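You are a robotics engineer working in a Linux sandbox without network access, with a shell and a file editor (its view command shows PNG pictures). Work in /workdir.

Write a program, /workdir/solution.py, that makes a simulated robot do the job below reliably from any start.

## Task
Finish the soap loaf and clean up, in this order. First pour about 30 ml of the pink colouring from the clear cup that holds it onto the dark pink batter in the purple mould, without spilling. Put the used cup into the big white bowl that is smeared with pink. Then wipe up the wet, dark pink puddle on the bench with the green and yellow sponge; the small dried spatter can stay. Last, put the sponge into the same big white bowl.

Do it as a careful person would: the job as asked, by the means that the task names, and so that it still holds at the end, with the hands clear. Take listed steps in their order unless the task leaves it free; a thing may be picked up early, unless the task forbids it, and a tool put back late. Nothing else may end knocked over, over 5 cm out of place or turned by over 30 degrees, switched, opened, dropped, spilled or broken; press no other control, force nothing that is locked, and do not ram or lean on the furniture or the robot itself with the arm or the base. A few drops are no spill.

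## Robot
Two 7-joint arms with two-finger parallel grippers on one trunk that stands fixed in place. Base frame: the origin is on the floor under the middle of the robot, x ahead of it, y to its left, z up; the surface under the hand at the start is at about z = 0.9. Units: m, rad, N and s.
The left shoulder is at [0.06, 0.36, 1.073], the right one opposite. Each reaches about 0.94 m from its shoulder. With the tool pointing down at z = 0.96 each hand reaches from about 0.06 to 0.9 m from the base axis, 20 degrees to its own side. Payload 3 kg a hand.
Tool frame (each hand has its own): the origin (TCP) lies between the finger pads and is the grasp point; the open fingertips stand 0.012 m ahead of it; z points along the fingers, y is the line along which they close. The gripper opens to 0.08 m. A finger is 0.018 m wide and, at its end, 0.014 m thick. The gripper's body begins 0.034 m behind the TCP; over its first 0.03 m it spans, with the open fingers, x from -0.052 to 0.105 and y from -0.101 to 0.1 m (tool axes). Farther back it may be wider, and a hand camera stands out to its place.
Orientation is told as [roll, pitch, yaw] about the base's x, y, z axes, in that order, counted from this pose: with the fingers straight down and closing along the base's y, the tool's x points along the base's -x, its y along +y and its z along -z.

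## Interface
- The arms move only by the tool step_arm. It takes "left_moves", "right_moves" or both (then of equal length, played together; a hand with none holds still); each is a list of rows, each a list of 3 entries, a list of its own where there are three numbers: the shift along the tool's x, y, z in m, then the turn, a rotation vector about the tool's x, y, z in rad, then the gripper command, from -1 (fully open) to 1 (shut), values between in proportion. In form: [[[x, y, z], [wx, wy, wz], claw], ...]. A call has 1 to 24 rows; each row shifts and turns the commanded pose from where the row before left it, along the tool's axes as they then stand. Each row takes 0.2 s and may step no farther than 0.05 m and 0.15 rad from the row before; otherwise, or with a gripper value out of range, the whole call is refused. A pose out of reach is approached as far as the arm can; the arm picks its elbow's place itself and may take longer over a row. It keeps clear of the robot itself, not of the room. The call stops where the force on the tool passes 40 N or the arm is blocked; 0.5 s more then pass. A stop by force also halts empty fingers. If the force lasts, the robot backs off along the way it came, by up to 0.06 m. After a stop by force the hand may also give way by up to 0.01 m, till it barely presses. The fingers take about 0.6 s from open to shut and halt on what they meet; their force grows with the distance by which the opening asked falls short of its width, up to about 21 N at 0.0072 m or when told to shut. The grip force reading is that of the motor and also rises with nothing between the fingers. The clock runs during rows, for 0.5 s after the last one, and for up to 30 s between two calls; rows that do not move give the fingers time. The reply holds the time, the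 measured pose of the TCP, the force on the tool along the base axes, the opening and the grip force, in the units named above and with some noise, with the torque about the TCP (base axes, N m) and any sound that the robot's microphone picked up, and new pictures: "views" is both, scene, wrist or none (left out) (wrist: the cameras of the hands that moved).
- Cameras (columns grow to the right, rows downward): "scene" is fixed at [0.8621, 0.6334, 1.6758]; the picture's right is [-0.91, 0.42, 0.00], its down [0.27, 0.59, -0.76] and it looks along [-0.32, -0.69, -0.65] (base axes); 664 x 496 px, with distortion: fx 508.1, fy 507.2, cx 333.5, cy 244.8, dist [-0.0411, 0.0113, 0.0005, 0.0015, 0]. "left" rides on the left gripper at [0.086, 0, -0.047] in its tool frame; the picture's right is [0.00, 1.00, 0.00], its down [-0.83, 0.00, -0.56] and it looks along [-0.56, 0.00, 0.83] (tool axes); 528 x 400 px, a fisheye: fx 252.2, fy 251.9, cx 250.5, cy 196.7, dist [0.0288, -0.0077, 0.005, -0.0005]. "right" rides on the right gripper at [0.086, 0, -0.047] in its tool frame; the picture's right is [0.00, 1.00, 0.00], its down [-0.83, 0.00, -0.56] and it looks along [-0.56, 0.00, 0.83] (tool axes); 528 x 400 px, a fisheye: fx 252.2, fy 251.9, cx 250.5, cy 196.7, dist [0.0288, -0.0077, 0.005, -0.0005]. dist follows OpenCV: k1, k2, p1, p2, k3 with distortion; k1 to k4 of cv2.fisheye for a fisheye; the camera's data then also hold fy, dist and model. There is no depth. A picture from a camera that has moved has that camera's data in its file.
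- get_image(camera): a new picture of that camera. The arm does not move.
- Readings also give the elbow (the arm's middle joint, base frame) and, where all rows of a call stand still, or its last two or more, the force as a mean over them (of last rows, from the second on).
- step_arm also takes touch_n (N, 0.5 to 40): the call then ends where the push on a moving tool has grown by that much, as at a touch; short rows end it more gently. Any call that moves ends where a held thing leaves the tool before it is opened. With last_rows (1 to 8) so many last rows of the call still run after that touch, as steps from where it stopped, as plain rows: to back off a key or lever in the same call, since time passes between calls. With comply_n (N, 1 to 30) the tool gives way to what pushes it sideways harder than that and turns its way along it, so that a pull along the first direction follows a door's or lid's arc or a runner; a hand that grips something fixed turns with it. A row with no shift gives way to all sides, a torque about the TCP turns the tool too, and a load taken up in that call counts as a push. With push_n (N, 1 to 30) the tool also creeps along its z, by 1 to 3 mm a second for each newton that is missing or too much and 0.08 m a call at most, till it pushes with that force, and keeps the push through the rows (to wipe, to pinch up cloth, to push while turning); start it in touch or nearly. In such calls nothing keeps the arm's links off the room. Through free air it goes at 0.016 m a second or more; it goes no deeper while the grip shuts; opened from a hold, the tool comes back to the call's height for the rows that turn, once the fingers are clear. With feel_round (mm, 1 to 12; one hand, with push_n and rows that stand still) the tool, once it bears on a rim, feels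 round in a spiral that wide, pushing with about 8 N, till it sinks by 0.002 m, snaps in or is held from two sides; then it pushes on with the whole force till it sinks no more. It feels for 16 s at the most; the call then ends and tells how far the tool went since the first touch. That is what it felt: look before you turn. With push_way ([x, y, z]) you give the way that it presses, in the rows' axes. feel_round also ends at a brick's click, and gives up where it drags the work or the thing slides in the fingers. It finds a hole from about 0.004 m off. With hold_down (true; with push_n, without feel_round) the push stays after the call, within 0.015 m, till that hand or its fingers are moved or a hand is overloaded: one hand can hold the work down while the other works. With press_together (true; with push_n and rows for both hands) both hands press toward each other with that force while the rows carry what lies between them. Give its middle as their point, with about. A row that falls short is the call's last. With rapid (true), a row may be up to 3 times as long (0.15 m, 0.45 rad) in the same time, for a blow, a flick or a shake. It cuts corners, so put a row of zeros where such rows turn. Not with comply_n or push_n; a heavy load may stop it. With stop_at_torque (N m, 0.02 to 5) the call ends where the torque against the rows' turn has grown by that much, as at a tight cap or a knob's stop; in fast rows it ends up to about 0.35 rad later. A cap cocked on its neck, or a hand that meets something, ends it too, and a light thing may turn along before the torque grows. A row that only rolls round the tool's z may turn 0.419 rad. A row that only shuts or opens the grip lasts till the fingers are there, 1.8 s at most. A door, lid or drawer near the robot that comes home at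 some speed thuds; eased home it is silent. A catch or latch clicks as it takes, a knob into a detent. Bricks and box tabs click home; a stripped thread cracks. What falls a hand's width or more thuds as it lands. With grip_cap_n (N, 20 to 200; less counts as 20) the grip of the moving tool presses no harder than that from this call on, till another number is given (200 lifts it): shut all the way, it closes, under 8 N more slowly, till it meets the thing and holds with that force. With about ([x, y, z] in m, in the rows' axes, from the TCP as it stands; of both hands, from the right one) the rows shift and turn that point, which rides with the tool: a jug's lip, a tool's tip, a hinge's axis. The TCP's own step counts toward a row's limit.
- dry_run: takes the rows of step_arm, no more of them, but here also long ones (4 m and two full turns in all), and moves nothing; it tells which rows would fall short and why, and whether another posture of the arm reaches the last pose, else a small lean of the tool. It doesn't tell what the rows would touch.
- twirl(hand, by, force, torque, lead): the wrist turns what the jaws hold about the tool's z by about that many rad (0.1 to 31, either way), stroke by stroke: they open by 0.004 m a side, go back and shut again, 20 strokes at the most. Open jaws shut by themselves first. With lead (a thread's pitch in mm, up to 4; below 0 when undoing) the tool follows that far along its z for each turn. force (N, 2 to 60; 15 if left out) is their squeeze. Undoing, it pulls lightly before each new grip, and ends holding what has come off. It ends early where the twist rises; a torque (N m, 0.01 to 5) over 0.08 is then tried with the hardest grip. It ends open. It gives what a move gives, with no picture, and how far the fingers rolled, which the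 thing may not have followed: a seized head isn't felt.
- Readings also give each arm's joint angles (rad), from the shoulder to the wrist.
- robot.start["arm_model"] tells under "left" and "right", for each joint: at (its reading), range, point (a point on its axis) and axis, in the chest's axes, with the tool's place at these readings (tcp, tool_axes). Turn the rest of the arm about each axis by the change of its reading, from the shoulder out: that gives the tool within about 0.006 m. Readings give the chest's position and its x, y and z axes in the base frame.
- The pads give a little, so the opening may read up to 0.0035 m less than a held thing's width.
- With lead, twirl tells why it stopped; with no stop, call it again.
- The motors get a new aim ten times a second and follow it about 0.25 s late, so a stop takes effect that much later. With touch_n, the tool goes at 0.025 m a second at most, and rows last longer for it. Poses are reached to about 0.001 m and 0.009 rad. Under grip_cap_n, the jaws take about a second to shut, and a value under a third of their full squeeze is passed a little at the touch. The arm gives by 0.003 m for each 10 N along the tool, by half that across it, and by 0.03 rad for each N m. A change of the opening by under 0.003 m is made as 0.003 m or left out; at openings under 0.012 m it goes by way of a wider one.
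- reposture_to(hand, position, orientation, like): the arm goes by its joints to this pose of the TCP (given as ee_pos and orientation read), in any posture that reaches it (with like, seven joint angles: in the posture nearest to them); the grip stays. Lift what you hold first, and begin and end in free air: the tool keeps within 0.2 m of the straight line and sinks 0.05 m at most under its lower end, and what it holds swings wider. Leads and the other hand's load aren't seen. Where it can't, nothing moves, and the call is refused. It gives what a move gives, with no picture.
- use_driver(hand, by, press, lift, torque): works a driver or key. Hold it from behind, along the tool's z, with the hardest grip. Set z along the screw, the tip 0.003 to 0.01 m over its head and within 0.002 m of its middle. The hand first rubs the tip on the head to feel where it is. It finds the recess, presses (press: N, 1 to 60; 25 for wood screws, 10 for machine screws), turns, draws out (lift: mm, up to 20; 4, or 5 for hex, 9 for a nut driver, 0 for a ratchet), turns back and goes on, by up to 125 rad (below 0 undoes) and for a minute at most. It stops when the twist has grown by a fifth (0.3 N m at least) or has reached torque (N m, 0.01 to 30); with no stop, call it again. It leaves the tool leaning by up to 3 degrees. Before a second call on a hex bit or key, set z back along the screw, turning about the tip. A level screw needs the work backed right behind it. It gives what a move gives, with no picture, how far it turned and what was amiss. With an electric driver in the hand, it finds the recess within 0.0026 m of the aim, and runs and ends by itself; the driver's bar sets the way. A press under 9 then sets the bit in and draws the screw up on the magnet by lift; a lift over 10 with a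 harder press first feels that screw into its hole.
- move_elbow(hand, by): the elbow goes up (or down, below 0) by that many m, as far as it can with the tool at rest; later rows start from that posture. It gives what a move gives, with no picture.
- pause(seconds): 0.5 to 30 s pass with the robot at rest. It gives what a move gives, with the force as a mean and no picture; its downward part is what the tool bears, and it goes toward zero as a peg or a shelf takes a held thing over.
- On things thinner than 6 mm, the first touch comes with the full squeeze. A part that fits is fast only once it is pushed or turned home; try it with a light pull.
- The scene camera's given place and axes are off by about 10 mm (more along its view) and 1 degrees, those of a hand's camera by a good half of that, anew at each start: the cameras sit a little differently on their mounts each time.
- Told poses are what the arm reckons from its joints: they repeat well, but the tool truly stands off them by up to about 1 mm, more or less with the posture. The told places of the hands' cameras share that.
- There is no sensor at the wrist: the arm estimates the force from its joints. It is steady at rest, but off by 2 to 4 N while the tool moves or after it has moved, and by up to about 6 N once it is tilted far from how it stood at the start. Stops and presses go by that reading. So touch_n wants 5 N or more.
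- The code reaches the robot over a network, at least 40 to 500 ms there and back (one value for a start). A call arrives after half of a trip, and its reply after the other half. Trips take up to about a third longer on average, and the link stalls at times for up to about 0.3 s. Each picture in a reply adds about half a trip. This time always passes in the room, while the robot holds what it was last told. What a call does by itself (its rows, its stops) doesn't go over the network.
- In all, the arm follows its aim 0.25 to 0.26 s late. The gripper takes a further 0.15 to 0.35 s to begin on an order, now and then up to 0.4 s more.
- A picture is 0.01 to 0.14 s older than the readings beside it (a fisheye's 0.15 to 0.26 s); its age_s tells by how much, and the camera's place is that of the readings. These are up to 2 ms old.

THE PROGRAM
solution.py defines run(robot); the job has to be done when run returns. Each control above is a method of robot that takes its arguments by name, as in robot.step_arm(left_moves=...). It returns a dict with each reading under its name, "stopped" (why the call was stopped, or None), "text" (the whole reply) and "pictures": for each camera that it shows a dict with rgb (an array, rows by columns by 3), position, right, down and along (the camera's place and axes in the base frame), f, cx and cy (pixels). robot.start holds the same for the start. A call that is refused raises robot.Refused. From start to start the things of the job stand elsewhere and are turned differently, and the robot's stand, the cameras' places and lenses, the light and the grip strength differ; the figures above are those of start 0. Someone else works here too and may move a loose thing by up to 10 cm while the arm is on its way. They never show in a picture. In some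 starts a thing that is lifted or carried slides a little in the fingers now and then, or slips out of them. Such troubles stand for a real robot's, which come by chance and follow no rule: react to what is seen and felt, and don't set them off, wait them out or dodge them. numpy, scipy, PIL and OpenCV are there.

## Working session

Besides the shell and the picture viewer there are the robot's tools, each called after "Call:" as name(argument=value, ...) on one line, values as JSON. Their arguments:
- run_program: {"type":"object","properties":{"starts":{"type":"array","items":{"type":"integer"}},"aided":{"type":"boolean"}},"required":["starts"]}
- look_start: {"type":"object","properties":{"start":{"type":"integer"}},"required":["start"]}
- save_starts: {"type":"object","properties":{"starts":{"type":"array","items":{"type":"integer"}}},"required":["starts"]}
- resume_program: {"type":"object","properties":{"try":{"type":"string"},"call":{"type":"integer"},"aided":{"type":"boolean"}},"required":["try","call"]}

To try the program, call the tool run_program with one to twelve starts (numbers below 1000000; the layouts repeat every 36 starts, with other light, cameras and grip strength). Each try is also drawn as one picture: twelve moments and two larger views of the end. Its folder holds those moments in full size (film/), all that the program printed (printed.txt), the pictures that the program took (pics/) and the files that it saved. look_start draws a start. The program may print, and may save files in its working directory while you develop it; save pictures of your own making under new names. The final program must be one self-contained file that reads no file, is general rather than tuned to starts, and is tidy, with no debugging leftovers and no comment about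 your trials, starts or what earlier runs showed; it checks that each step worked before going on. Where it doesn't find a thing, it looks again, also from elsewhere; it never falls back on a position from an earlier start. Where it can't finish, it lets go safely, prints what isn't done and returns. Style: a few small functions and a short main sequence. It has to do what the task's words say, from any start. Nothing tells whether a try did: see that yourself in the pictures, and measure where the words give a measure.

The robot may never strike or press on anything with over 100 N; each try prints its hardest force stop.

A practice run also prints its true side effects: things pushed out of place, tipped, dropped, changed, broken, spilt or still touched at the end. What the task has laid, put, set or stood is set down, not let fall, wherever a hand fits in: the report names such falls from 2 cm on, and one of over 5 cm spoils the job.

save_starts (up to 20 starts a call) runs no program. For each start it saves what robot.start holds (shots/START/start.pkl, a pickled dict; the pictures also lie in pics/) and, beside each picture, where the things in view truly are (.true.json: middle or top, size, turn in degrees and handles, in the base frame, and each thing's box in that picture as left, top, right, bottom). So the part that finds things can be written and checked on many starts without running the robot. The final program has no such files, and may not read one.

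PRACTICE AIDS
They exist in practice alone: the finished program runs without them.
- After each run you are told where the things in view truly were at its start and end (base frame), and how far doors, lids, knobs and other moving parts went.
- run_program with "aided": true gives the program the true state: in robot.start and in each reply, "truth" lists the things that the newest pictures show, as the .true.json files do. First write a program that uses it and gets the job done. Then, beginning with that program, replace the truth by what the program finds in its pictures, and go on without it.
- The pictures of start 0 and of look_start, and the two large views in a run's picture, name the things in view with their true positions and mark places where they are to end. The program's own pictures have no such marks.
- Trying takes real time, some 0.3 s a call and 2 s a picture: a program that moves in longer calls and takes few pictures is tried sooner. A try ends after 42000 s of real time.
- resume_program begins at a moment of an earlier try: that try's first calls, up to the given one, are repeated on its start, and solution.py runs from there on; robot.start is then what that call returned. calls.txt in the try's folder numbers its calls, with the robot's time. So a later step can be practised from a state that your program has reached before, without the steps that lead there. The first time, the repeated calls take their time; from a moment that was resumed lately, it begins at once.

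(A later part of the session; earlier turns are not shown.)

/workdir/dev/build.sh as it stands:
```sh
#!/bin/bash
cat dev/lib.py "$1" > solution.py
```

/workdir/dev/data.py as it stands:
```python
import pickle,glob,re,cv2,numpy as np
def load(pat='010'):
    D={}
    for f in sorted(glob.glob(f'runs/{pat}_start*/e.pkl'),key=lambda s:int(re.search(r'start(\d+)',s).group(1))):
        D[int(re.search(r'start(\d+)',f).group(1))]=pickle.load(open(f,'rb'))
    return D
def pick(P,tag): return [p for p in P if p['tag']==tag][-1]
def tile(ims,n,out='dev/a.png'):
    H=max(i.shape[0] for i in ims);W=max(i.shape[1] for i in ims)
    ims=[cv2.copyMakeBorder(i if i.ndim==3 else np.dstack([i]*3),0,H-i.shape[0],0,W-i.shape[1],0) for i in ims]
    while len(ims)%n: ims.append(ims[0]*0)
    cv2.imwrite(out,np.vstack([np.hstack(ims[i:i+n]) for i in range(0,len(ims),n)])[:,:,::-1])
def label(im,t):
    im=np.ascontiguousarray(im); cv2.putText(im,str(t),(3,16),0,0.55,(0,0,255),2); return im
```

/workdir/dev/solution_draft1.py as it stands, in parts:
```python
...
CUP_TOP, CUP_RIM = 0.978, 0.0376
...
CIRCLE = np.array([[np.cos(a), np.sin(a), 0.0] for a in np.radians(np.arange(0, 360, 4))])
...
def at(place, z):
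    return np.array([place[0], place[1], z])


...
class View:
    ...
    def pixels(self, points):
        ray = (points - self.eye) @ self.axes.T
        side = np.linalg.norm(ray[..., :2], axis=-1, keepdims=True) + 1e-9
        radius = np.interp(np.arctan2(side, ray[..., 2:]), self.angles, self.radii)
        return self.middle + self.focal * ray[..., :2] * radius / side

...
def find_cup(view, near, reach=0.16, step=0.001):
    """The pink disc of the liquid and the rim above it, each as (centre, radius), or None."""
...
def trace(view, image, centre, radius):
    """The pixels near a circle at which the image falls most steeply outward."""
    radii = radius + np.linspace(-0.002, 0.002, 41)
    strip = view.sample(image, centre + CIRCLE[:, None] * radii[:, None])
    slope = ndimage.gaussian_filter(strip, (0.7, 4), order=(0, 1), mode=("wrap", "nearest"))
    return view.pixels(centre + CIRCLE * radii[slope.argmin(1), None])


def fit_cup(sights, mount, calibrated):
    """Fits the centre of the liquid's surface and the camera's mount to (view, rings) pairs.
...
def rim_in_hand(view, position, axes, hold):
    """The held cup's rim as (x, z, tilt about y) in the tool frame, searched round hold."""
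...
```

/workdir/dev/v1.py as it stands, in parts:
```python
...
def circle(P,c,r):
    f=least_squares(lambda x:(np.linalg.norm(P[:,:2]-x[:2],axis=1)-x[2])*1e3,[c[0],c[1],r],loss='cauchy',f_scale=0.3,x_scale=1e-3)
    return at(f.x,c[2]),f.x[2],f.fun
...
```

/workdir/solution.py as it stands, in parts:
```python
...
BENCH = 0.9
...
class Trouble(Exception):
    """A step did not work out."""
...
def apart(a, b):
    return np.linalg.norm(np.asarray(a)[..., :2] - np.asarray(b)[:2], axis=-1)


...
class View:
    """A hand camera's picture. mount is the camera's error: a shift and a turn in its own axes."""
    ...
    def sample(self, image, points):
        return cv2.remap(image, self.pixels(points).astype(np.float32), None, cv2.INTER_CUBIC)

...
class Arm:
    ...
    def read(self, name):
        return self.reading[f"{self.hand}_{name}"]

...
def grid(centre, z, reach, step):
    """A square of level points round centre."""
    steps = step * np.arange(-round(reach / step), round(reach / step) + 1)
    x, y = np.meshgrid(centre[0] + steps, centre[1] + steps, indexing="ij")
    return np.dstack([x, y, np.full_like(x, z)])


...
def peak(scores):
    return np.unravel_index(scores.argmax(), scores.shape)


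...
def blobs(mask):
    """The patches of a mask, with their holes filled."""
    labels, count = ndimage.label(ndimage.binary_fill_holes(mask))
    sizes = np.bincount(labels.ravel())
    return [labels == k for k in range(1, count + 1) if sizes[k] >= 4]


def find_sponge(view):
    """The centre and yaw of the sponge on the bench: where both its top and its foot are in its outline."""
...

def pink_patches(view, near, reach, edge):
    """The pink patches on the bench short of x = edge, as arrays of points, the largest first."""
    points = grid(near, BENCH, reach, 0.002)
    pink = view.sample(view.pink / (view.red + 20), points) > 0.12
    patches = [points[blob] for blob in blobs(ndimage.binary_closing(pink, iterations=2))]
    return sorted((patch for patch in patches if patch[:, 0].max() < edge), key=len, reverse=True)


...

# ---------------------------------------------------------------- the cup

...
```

View /workdir/dev/a.png

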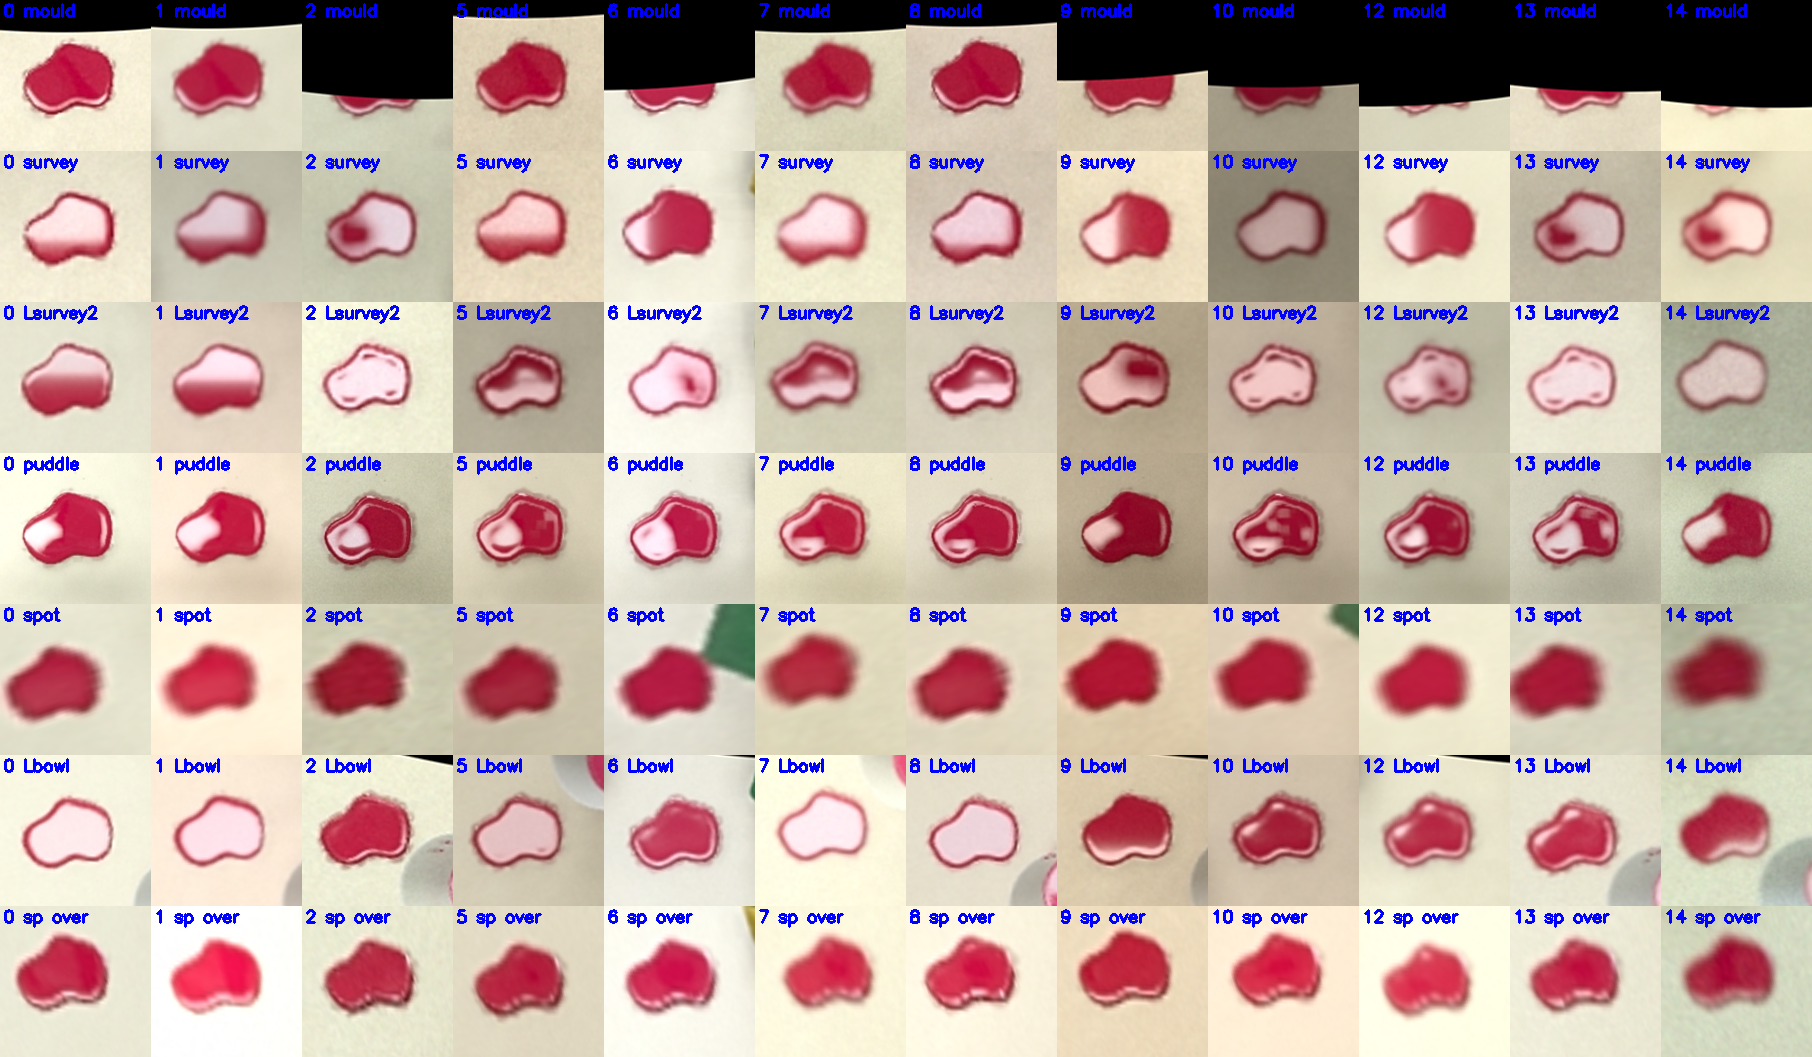

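```bash
cd /workdir; python - <<'EOF'
s=open('solution.py').read()
a=s.index("def pink_patches"); b=s.index("# ---------------------------------------------------------------- the cup")
s=s[:a]+'''def bench_tints(view, points):
    """Red, green and blue at these points, each as a share of the bench's own."""
    rgb = view.sample(cv2.GaussianBlur(view.picture["rgb"], (0, 0), 0.7), points) + 1.0
    usual = np.median(rgb[apart(points, points.mean((0, 1))) < 0.15], 0)
    return np.moveaxis(rgb / usual, -1, 0)


def pink_patches(view, near, reach, edge):
    """The pink patches on the bench short of x = edge, as arrays of points, the largest first."""
    points = grid(near, BENCH, reach, 0.002)
    red, green, blue = bench_tints(view, points)
    pink = (red - green > 0.08) & (blue > green)
    patches = [points[blob] for blob in blobs(ndimage.binary_closing(pink, iterations=2))]
    return sorted((patch for patch in patches if patch[:, 0].max() < edge), key=len, reverse=True)


def find_puddle(view, edge):
    patches = pink_patches(view, (0.45, 0.0), 0.3, edge)
    return patches[0] if patches and len(patches[0]) > 250 else None


def free_spot(view, edge):
    """A bare place on the bench, short of x = edge, that both hands reach."""
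    points = grid((0.42, 0.0), BENCH, 0.3, 0.004)
    shade = np.log(bench_tints(view, points))
    bare = (np.ptp(shade, axis=0) < 0.2) & (shade.mean(0) > -0.45)
    room = ndimage.distance_transform_edt(bare) * 0.004
    usable = (points[..., 0] > 0.36) & (points[..., 0] < edge) & (abs(points[..., 1]) < 0.17)
    best = peak(np.where(usable, room.clip(0, 0.11) - 0.1 * apart(points, (0.45, 0.0)), -1))
    if room[best] < 0.05:
        raise Trouble("there is no room to set the cup down")
    return points[best]


'''+s[b:]
open('solution.py','w').write(s)
EOF
python dev/t9.py | cut -d'|' -f4-; cat > dev/t11.py <<'EOF'
import sys,time; sys.path.insert(0,'dev'); sys.path.insert(0,'.')
from data import *; import solution as S; from solution import *
P=load('009')[23]; M=pickle.load(open('dev/mounts.pkl','rb')); m=M[23,'L']
print([p['tag'] for p in P])
ims=[]
for p in P:
    t=p['tag']
    if t in('wiped0','wiped1','wiped2','sp near','laid','slant','hang','end','puddle','sp lifted'):
        v=View(p,m); sp=[q for q in p['truth'] if q['name']=='sponge']; r=find_sponge(v)
        print(t,np.round(p['tcp'],3),'sponge',r,sp and sp[0]['centre'],[(len(q),q.mean(0).round(3)[:2].tolist()) for q in pink_patches(v,p['tcp'][:2]-[0.07,0],0.18,0.6)])
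        ims.append(label(p['rgb'].copy(),t))
tile(ims,4)
EOF
python dev/t11.py
```

```text
 Lsurvey2 ([-389, 14], 880, [60, 74]) [870] | puddle ([-391, 15], 823, [60, 72]) [816] | spot [488, 92] dsp 0.16 dpud 0.14 1.0
 Lsurvey2 ([-389, 15], 877, [60, 74]) [870] | puddle ([-392, 17], 816, [58, 72]) [813] | spot [472, 80] dsp 0.16 dpud 0.13 1.0
 Lsurvey2 ([-391, 13], 828, [60, 74]) [828] | puddle ([-389, 14], 830, [60, 72]) [830] | spot [448, 56] dsp 0.17 dpud 0.16 1.0
 Lsurvey2 ([-389, 14], 848, [60, 72]) [847] | puddle ([-391, 15], 810, [60, 70]) [810] | spot [364, -68] dsp 0.24 dpud 0.14 1.0
 Lsurvey2 ([-388, 16], 849, [60, 74]) [849] | puddle ([-389, 17], 819, [60, 72]) [818] | spot [364, -108] dsp 0.22 dpud 0.14 1.0
 Lsurvey2 ([-392, 9], 843, [58, 74]) [850] | puddle ([-392, 15], 802, [58, 72]) [811] | spot [388, 60] dsp 0.20 dpud 0.16 1.1
 Lsurvey2 ([-388, 15], 841, [60, 74]) [840] | puddle ([-390, 16], 811, [60, 72]) [809] | spot [368, 16] dsp 0.17 dpud 0.15 1.1
 Lsurvey2 ([-391, 15], 869, [60, 74]) [869] | puddle ([-392, 17], 822, [58, 72]) [825] | spot [364, -104] dsp 0.39 dpud 0.13 0.9
 Lsurvey2 ([-390, 13], 826, [58, 72]) [826] | puddle ([-391, 16], 803, [56, 70]) [797] | spot [508, 148] dsp 0.15 dpud 0.21 0.9
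 Lsurvey2 ([-390, 17], 822, [58, 70]) [820] | puddle ([-391, 16], 788, [60, 70]) [790] | spot [492, -116] dsp 0.35 dpud 0.12 0.9
 Lsurvey2 ([-389, 10], 816, [58, 74]) [820] | puddle ([-390, 14], 792, [58, 72]) [801] | spot [464, 44] dsp 0.15 dpud 0.15 0.9
 Lsurvey2 ([-392, 9], 873, [60, 74]) [859] | puddle ([-391, 14], 834, [60, 72]) [835] | spot [448, 56] dsp 0.22 dpud 0.16 0.9
['survey', 'mould', 'Rorbit1.5', 'Rorbit-1.5', 'Rorbit0.0', 'Rnear', 'Rheld', 'Rlifted', 't40', 't55', 't68', 'final', 'upright', 'spot', 'Rafter3.0', 'Rafter1.5', 'Rafter0.0', 'Lsurvey', 'Lorbit1.0', 'Lorbit-1.0', 'Lorbit-3.0', 'bowl', 'Lnear', 'Lheld', 'Llifted', 'overbowl', 'cupin', 'Lsurvey2', 'puddle', 'sp near', 'sp lifted', 'wiped0', 'wiped1', 'wiped2', 'laid', 'slant', 'hang', 'sp over', 'sp in', 'sp free', 'end']
puddle [ 0.529 -0.004  1.099] sponge (array([0.44023071, 0.20484615, 0.        ]), np.float64(0.982793660764939)) [0.439, 0.202, 0.916] [(854, [0.501, -0.001])]
sp near [0.438 0.2   0.985] sponge (array([0.43753845, 0.20030768, 0.        ]), np.float64(0.9827937939229935)) [0.439, 0.202, 0.916] [(20, [0.504, 0.026])]
sp lifted [0.438 0.2   0.99 ] sponge None [0.439, 0.201, 0.977] [(36, [0.499, 0.026])]
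wiped0 [ 0.56  -0.002  1.08 ] sponge None [0.557, -0.002, 1.066] []
wiped1 [ 0.559 -0.002  1.08 ] sponge None [0.556, -0.002, 1.066] []
wiped2 [ 0.558 -0.003  1.08 ] sponge None [0.556, -0.003, 1.067] []
laid [0.53  0.099 1.03 ] sponge (array([0.53111902, 0.10003455, 0.        ]), np.float64(2.6387494902631357)) [0.53, 0.1, 0.916] []
slant [0.498 0.117 0.985] sponge (array([0.52724835, 0.10195541, 0.        ]), np.float64(2.642245954458301)) [0.53, 0.1, 0.916] [(86, [0.411, 0.06]), (17, [0.536, 0.043]), (16, [0.51, 0.055]), (13, [0.411, -0.052]), (10, [0.597, 0.063]), (8, [0.407, 0.094]), (5, [0.53, 0.277]), (4, [0.566, 0.277])]
hang [0.498 0.116 1.14 ] sponge None [0.504, 0.117, 1.101] []
end [0.694 0.191 1.171] sponge (array([0.738, 0.166, 0.   ]), np.float64(1.5707963267948966)) [0.754, 0.172, 0.953] [(28, [0.576, 0.335])]
```

View /workdir/dev/a.png

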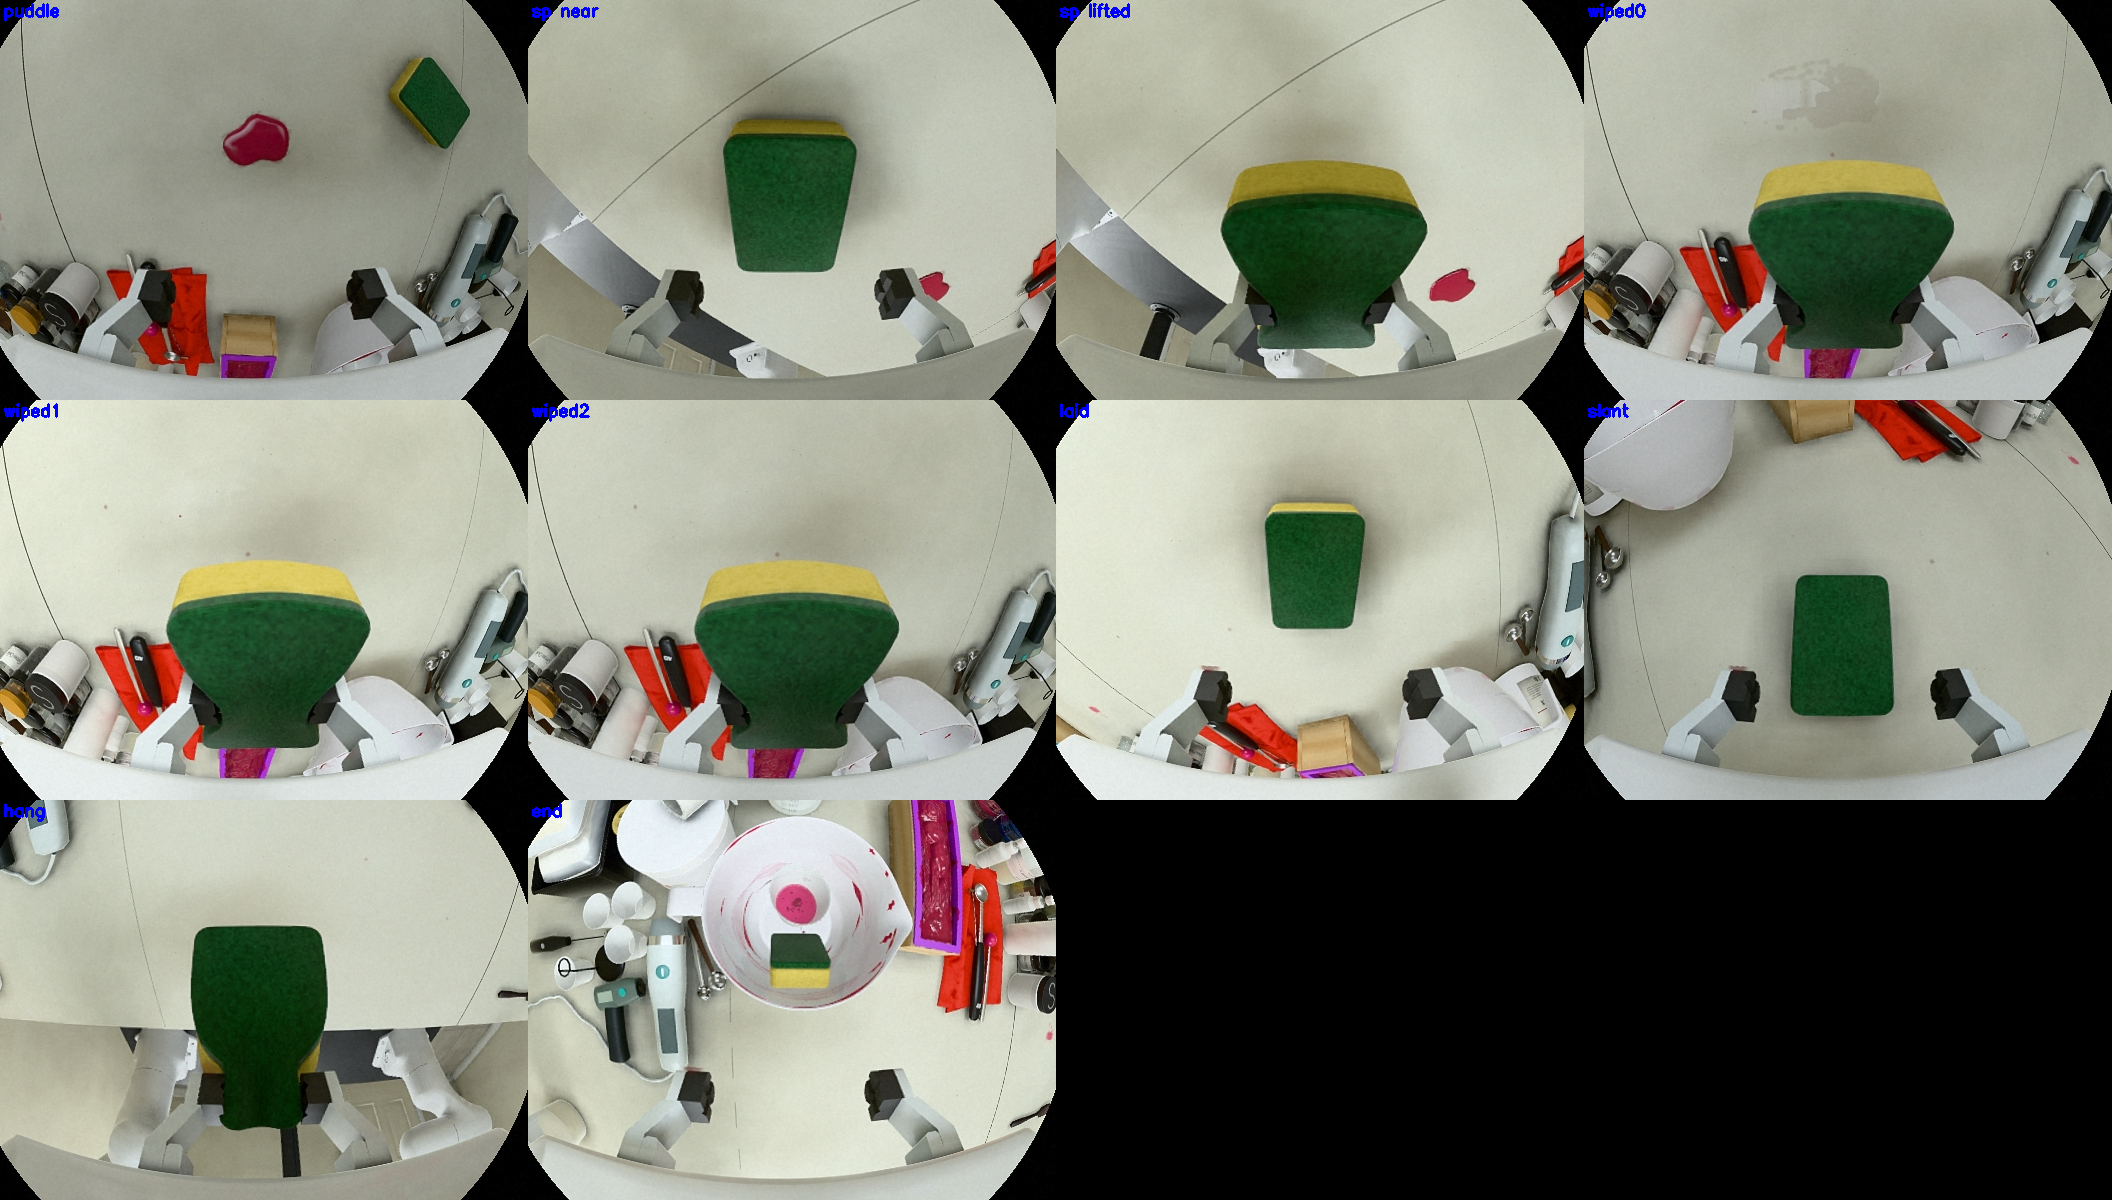

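```bash
cd /workdir; cat > dev/t12.py <<'EOF'
import sys,time; sys.path.insert(0,'dev'); sys.path.insert(0,'.')
from data import *; import solution as S; from solution import *
D=load(); M=pickle.load(open('dev/mounts.pkl','rb'))
def K(p,n): return np.array(p['known'][n]['centre'])
def pp(v,near,th,reach=0.12):
    points=grid(near,BENCH,reach,0.002); r,g,b=bench_tints(v,points)
    pink=(r-g>th)&(b>g)
    return sorted([int(q.sum()) for q in blobs(ndimage.binary_closing(pink,iterations=2)) if points[q][:,0].max()<near[0]+0.13],reverse=True)[:4]
P=load('009')[23]
for t in 'wiped0','wiped1','wiped2':
    print(t,[pp(View(pick(P,t),M[23,'L']),(0.5,0),th) for th in (0.03,0.04,0.05,0.06,0.08)])
for s,P in D.items():
    m=K(P[-1],'purple soap mould'); v=View(pick(P,'puddle'),M[s,'L'])
    print(s,[pp(v,m[:2]+[-0.39,0.015],th) for th in (0.03,0.04,0.05,0.06,0.08)])
for s,P in D.items():
    line=f'{s}:'; t0=time.time()
    for p in P:
        if p['tag'] in('Rlifted','flipped','pre','t50','final','upright'):
            v=View(p,M[s,'R']); r=rim_in_hand(v,p['tcp'],p['R'],np.array([0,-0.008,0]))
            line+=f" {p['tag']} {None if r is None else np.round(r*[1e3,1e3,57.3],1).tolist()}"
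    print(line,'%.1f'%(time.time()-t0))
EOF
python dev/t12.py
```

```text
wiped0 [[4, 4], [4], [], [], []]
wiped1 [[6, 4], [4], [4], [4], []]
wiped2 [[], [], [], [], []]
0 [[860], [852], [839], [833], [817]]
1 [[858], [845], [840], [830], [816]]
2 [[903], [883], [861], [844], [825]]
5 [[900], [879], [864], [843], [820]]
6 [[887], [868], [853], [841], [816]]
7 [[868], [854], [833], [823], [803]]
8 [[889], [869], [853], [837], [809]]
9 [[845], [838], [833], [831], [822]]
10 [[861], [842], [826], [815], [797]]
12 [[864], [838], [828], [816], [791]]
13 [[880], [864], [833], [823], [793]]
14 [[889], [879], [868], [855], [835]]
0: Rlifted [-3.4, -5.3, -0.7] flipped [-0.5, -6.5, -0.8] pre [-1.3, -4.9, -0.9] t50 [-2.1, -4.8, -1.0] final [-1.8, -4.7, -1.2] upright [-0.9, -6.1, -1.4] 1.2
1: Rlifted [-3.8, -7.1, 0.4] flipped [3.8, -8.8, 1.8] pre [3.9, -6.5, 1.6] t50 [0.9, -5.5, 0.7] final [-2.4, -3.8, -0.6] upright [-1.7, -6.2, -0.6] 1.2
2: Rlifted [-10.0, -7.9, -12.6] flipped [-3.3, -5.8, -0.8] pre [-2.5, -6.3, -0.3] t50 [-2.2, -5.8, -0.4] final [-2.3, -6.1, -0.5] upright [-3.0, -5.8, -1.0] 1.2
5: Rlifted [-7.2, -4.2, -0.7] flipped [-2.2, -5.3, -0.2] pre [-2.5, -3.7, -0.4] t50 [-2.0, -4.1, -0.0] final [-2.3, -3.8, -0.5] upright [-2.9, -5.8, -0.8] 1.2
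6: Rlifted [-1.4, -6.1, -0.6] flipped [-3.2, -6.6, -0.1] pre [-3.1, -7.5, -0.3] t50 [-3.6, -7.5, -0.2] final [-1.7, -8.2, -0.3] upright [-3.3, -7.1, -0.2] 1.2
7: Rlifted [-4.5, -5.0, -0.3] flipped [-1.9, -5.0, -0.7] pre [-1.5, -3.0, -0.4] t50 [-1.4, -3.4, -0.2] final [-2.4, -2.9, -0.6] upright [-1.3, -5.4, -0.9] 1.2
8: Rlifted [-5.1, -4.8, -1.8] flipped [-4.8, -4.5, -2.1] pre [-3.4, -4.4, -1.7] t50 [-2.8, -5.5, -1.2] final [-5.1, -3.9, -2.4] upright [-5.4, -4.5, -2.6] 1.2
9: Rlifted [-4.9, -4.2, -0.9] flipped [2.2, -7.8, 1.2] pre [-3.2, -3.6, -1.1] t50 [2.9, -7.4, 1.6] final [1.9, -6.8, 1.1] upright [-4.8, -3.8, -1.8] 1.2
10: Rlifted [-9.1, -3.3, -2.4] flipped [-4.2, -5.1, -1.4] pre [-5.6, -3.7, -1.4] t50 [-5.6, -3.5, -2.1] final [-5.7, -3.3, -2.2] upright [-3.8, -5.6, -1.8] 1.2
12: Rlifted [-3.8, -9.4, -6.3] flipped [2.8, -9.1, 1.7] pre [2.3, -8.5, 1.7] t50 [-5.8, -4.7, -1.4] final [2.2, -7.7, 1.4] upright [2.2, -9.4, 1.4] 1.2
13: Rlifted [2.3, -8.6, 1.2] flipped [-6.8, -4.3, -2.9] pre [-6.4, -4.2, -2.5] t50 [-5.4, -4.6, -2.2] final [-5.6, -4.0, -2.5] upright [-7.6, -3.7, -3.7] 1.2
14: Rlifted [-6.1, -10.5, -21.4] flipped [-3.7, -3.6, -1.8] pre [-3.7, -2.8, -1.2] t50 [-2.0, -3.7, -0.9] final [-4.1, -2.3, -1.8] upright [-4.0, -3.7, -2.1] 1.2
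```

```bash
cd /workdir; cat > dev/t13.py <<'EOF'
import sys,time; sys.path.insert(0,'dev'); sys.path.insert(0,'.')
from data import *; import solution as S; from solution import *
D=load(); M=pickle.load(open('dev/mounts.pkl','rb'))
def rim2(view, position, axes, squash=0.96, R=CUP_RIM):
    grey = cv2.GaussianBlur(view.green + view.blue, (0, 0), 0.8)
    ridge = cv2.GaussianBlur(np.tanh(cv2.morphologyEx(grey, cv2.MORPH_TOPHAT, np.ones((7, 7))) / 25),(0,0),1.5)
    z, tilt = np.mgrid[-0.014:0.008:0.0005, -0.5:0.5:0.005].reshape(2, -1, 1)
    a, b = R * CIRCLE[:, :2].T
    rim = np.stack([z*np.sin(tilt)+a * np.cos(tilt), squash * b + 0 * z, z*np.cos(tilt) - a * np.sin(tilt)], -1)
    sc = view.sample(ridge, position + rim @ axes.T).mean(1); k=sc.argmax()
    return z[k,0],tilt[k,0],sc[k], sc[abs(tilt[:,0]-tilt[k,0])>0.07].max()
for s,P in D.items():
    line=f'{s}:'; t0=time.time()
    for p in P:
        if p['tag'] in('Rlifted','flipped','pre','t50','final','upright'):
            v=View(p,M[s,'R']); r=rim2(v,p['tcp'],p['R'])
            line+=f" | {p['tag']} {r[0]*1e3:.1f} {r[1]*57.3:.1f} ({r[2]:.2f},{r[3]:.2f})"
    print(line,'%.1f'%(time.time()-t0))
ims=[]
for s in 2,12,14:
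  for tag in 'Rlifted','pre','t50','final':
    p=pick(D[s],tag); ims.append(label(p['rgb'].copy(),f'{s} {tag}'))
tile(ims,4)
EOF
python dev/t13.py
```

```text
0: | Rlifted -6.5 1.4 (0.42,0.39) | flipped -6.5 0.0 (0.67,0.46) | pre -5.0 0.3 (0.65,0.45) | t50 -5.5 0.3 (0.60,0.45) | final -5.0 0.3 (0.64,0.45) | upright -6.0 -0.3 (0.69,0.48) 0.6
1: | Rlifted -8.5 2.3 (0.39,0.32) | flipped -7.0 0.9 (0.45,0.36) | pre -4.5 0.3 (0.47,0.36) | t50 -5.0 0.6 (0.46,0.35) | final -4.5 0.9 (0.52,0.35) | upright -6.5 0.6 (0.61,0.39) 0.5
2: | Rlifted -12.5 -12.0 (0.28,0.28) | flipped -7.0 1.1 (0.52,0.41) | pre -7.0 1.1 (0.54,0.40) | t50 -6.5 0.9 (0.57,0.43) | final -6.5 1.1 (0.57,0.41) | upright -6.5 1.1 (0.51,0.41) 0.5
5: | Rlifted -7.5 2.6 (0.35,0.32) | flipped -6.0 1.4 (0.61,0.49) | pre -4.5 1.1 (0.59,0.45) | t50 -4.5 1.4 (0.60,0.48) | final -4.5 1.1 (0.58,0.45) | upright -7.0 1.1 (0.62,0.49) 0.5
6: | Rlifted -6.5 0.3 (0.37,0.33) | flipped -7.5 2.3 (0.48,0.47) | pre -8.5 2.0 (0.54,0.43) | t50 -9.0 2.0 (0.54,0.46) | final -8.5 1.1 (0.60,0.40) | upright -8.0 2.0 (0.50,0.45) 0.5
7: | Rlifted -7.0 2.6 (0.35,0.34) | flipped -5.5 0.6 (0.60,0.44) | pre -3.5 0.6 (0.61,0.38) | t50 -4.0 0.9 (0.62,0.43) | final -4.0 0.9 (0.57,0.41) | upright -6.0 0.0 (0.65,0.44) 0.5
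8: | Rlifted -7.5 0.6 (0.46,0.36) | flipped -7.0 0.0 (0.57,0.45) | pre -6.0 0.3 (0.59,0.45) | t50 -6.5 0.6 (0.59,0.44) | final -6.5 0.0 (0.49,0.40) | upright -7.0 0.6 (0.59,0.47) 0.5
9: | Rlifted -7.0 2.0 (0.41,0.37) | flipped -6.0 0.6 (0.53,0.41) | pre -5.0 0.9 (0.57,0.42) | t50 -5.0 0.6 (0.50,0.39) | final -5.0 0.9 (0.54,0.42) | upright -6.0 0.6 (0.56,0.42) 0.5
10: | Rlifted -9.0 1.4 (0.38,0.31) | flipped -7.5 0.9 (0.56,0.44) | pre -6.5 1.7 (0.50,0.36) | t50 -6.5 1.1 (0.51,0.38) | final -6.5 1.1 (0.49,0.35) | upright -7.5 0.6 (0.60,0.46) 0.5
12: | Rlifted -13.5 20.9 (0.34,0.32) | flipped -7.5 0.0 (0.42,0.37) | pre -7.0 0.6 (0.41,0.31) | t50 -6.5 0.3 (0.42,0.35) | final -6.5 0.6 (0.43,0.32) | upright -8.5 0.3 (0.45,0.34) 0.5
13: | Rlifted -7.0 0.3 (0.39,0.36) | flipped -7.5 0.0 (0.44,0.36) | pre -7.5 0.3 (0.40,0.33) | t50 -7.0 0.0 (0.37,0.31) | final -6.5 -0.3 (0.30,0.29) | upright -7.5 0.0 (0.46,0.38) 0.5
14: | Rlifted -7.0 2.3 (0.28,0.26) | flipped -5.0 0.0 (0.53,0.39) | pre -4.5 0.3 (0.45,0.35) | t50 -4.5 0.6 (0.62,0.42) | final -4.5 0.6 (0.50,0.37) | upright -5.5 -0.3 (0.51,0.40) 0.5
```

View /workdir/dev/a.png

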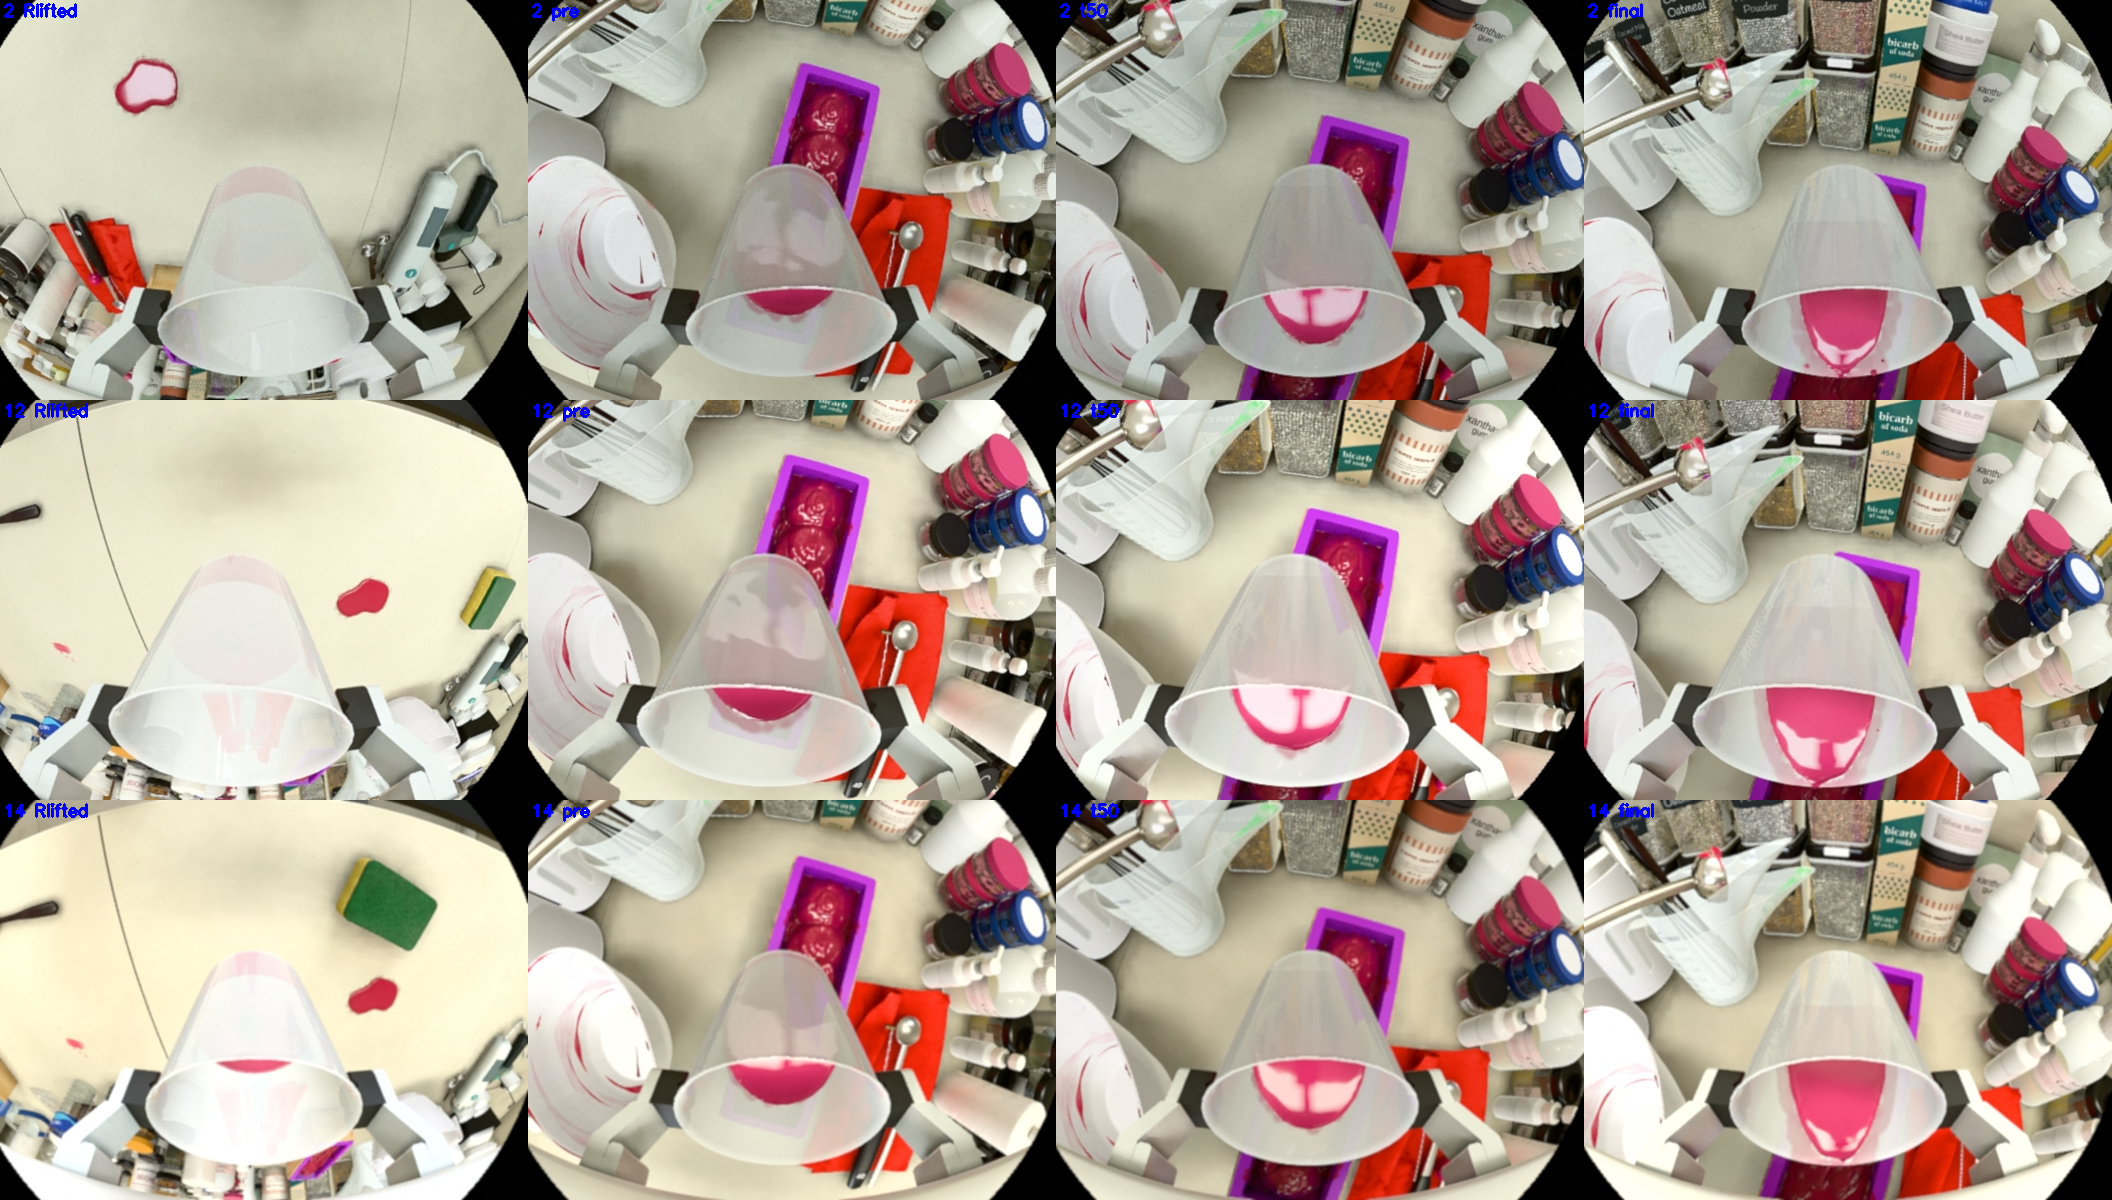

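```bash
cd /workdir; cat > dev/t14.py <<'EOF'
import sys,time; sys.path.insert(0,'dev'); sys.path.insert(0,'.')
from data import *; import solution as S; from solution import *
D=load(); D.update(load('009')); M=pickle.load(open('dev/mounts.pkl','rb'))
ims=[]
def show(s,tag,H,reach=0.16):
    p=pick(D[s],tag); c=np.array([t for t in p['truth'] if t['name']=='colour cup'][0]['centre']); m=M[s,H]
    v=View(p,m); r=find_cup(v,c,reach); im=cv2.resize(p['rgb'],None,fx=3,fy=3,interpolation=cv2.INTER_CUBIC)
    for (cc,rad),img,col in zip(r,(-v.green,v.blue),((0,255,0),(0,0,255))):
        for q in trace(v,img,cc,rad): cv2.circle(im,tuple(int(round(3*a+1)) for a in q),1,col,-1)
    z=fit_cup([(v,r)],m,True); print(s,tag,[(np.round((a-c)[:2]*1e3,1),round(b*1e3)) for a,b in r],z and np.round((z[0]-at(c,.9))*1e3,1))
    u=(v.pixels(at(c,0.96))*3).astype(int); k=280
    ims.append(label(cv2.copyMakeBorder(im,k,k,k,k,0)[u[1]:u[1]+2*k,u[0]:u[0]+2*k],f'{s} {tag}'))
for t in 'Rafter3.0','Rafter1.5','Rafter0.0': show(23,t,'R')
for s in 2,6,7: show(s,'Rnear','R',0.08)
tile(ims,3)
EOF
python dev/t14.py
```

```text
23 Rafter3.0 [(array([ 0., -2.]), 26), (array([-3., -2.]), 37)] [-1.4 -1.7 12.7]
23 Rafter1.5 [(array([ 0., -3.]), 26), (array([-2., -2.]), 36)] [-1.3 -0.6 13.3]
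23 Rafter0.0 [(array([-3., -2.]), 26), (array([-2., -2.]), 36)] [-1.1 -1.9 12.6]
2 Rnear [(array([14.,  8.]), 21), (array([13.,  6.]), 31)] [21.   6.5 11.6]
6 Rnear [(array([13.,  0.]), 21), (array([ 7., -2.]), 31)] [14.4 -0.5 15.4]
7 Rnear [(array([14.,  2.]), 21), (array([1., 0.]), 39)] [ 1.3  0.3 29.4]
```

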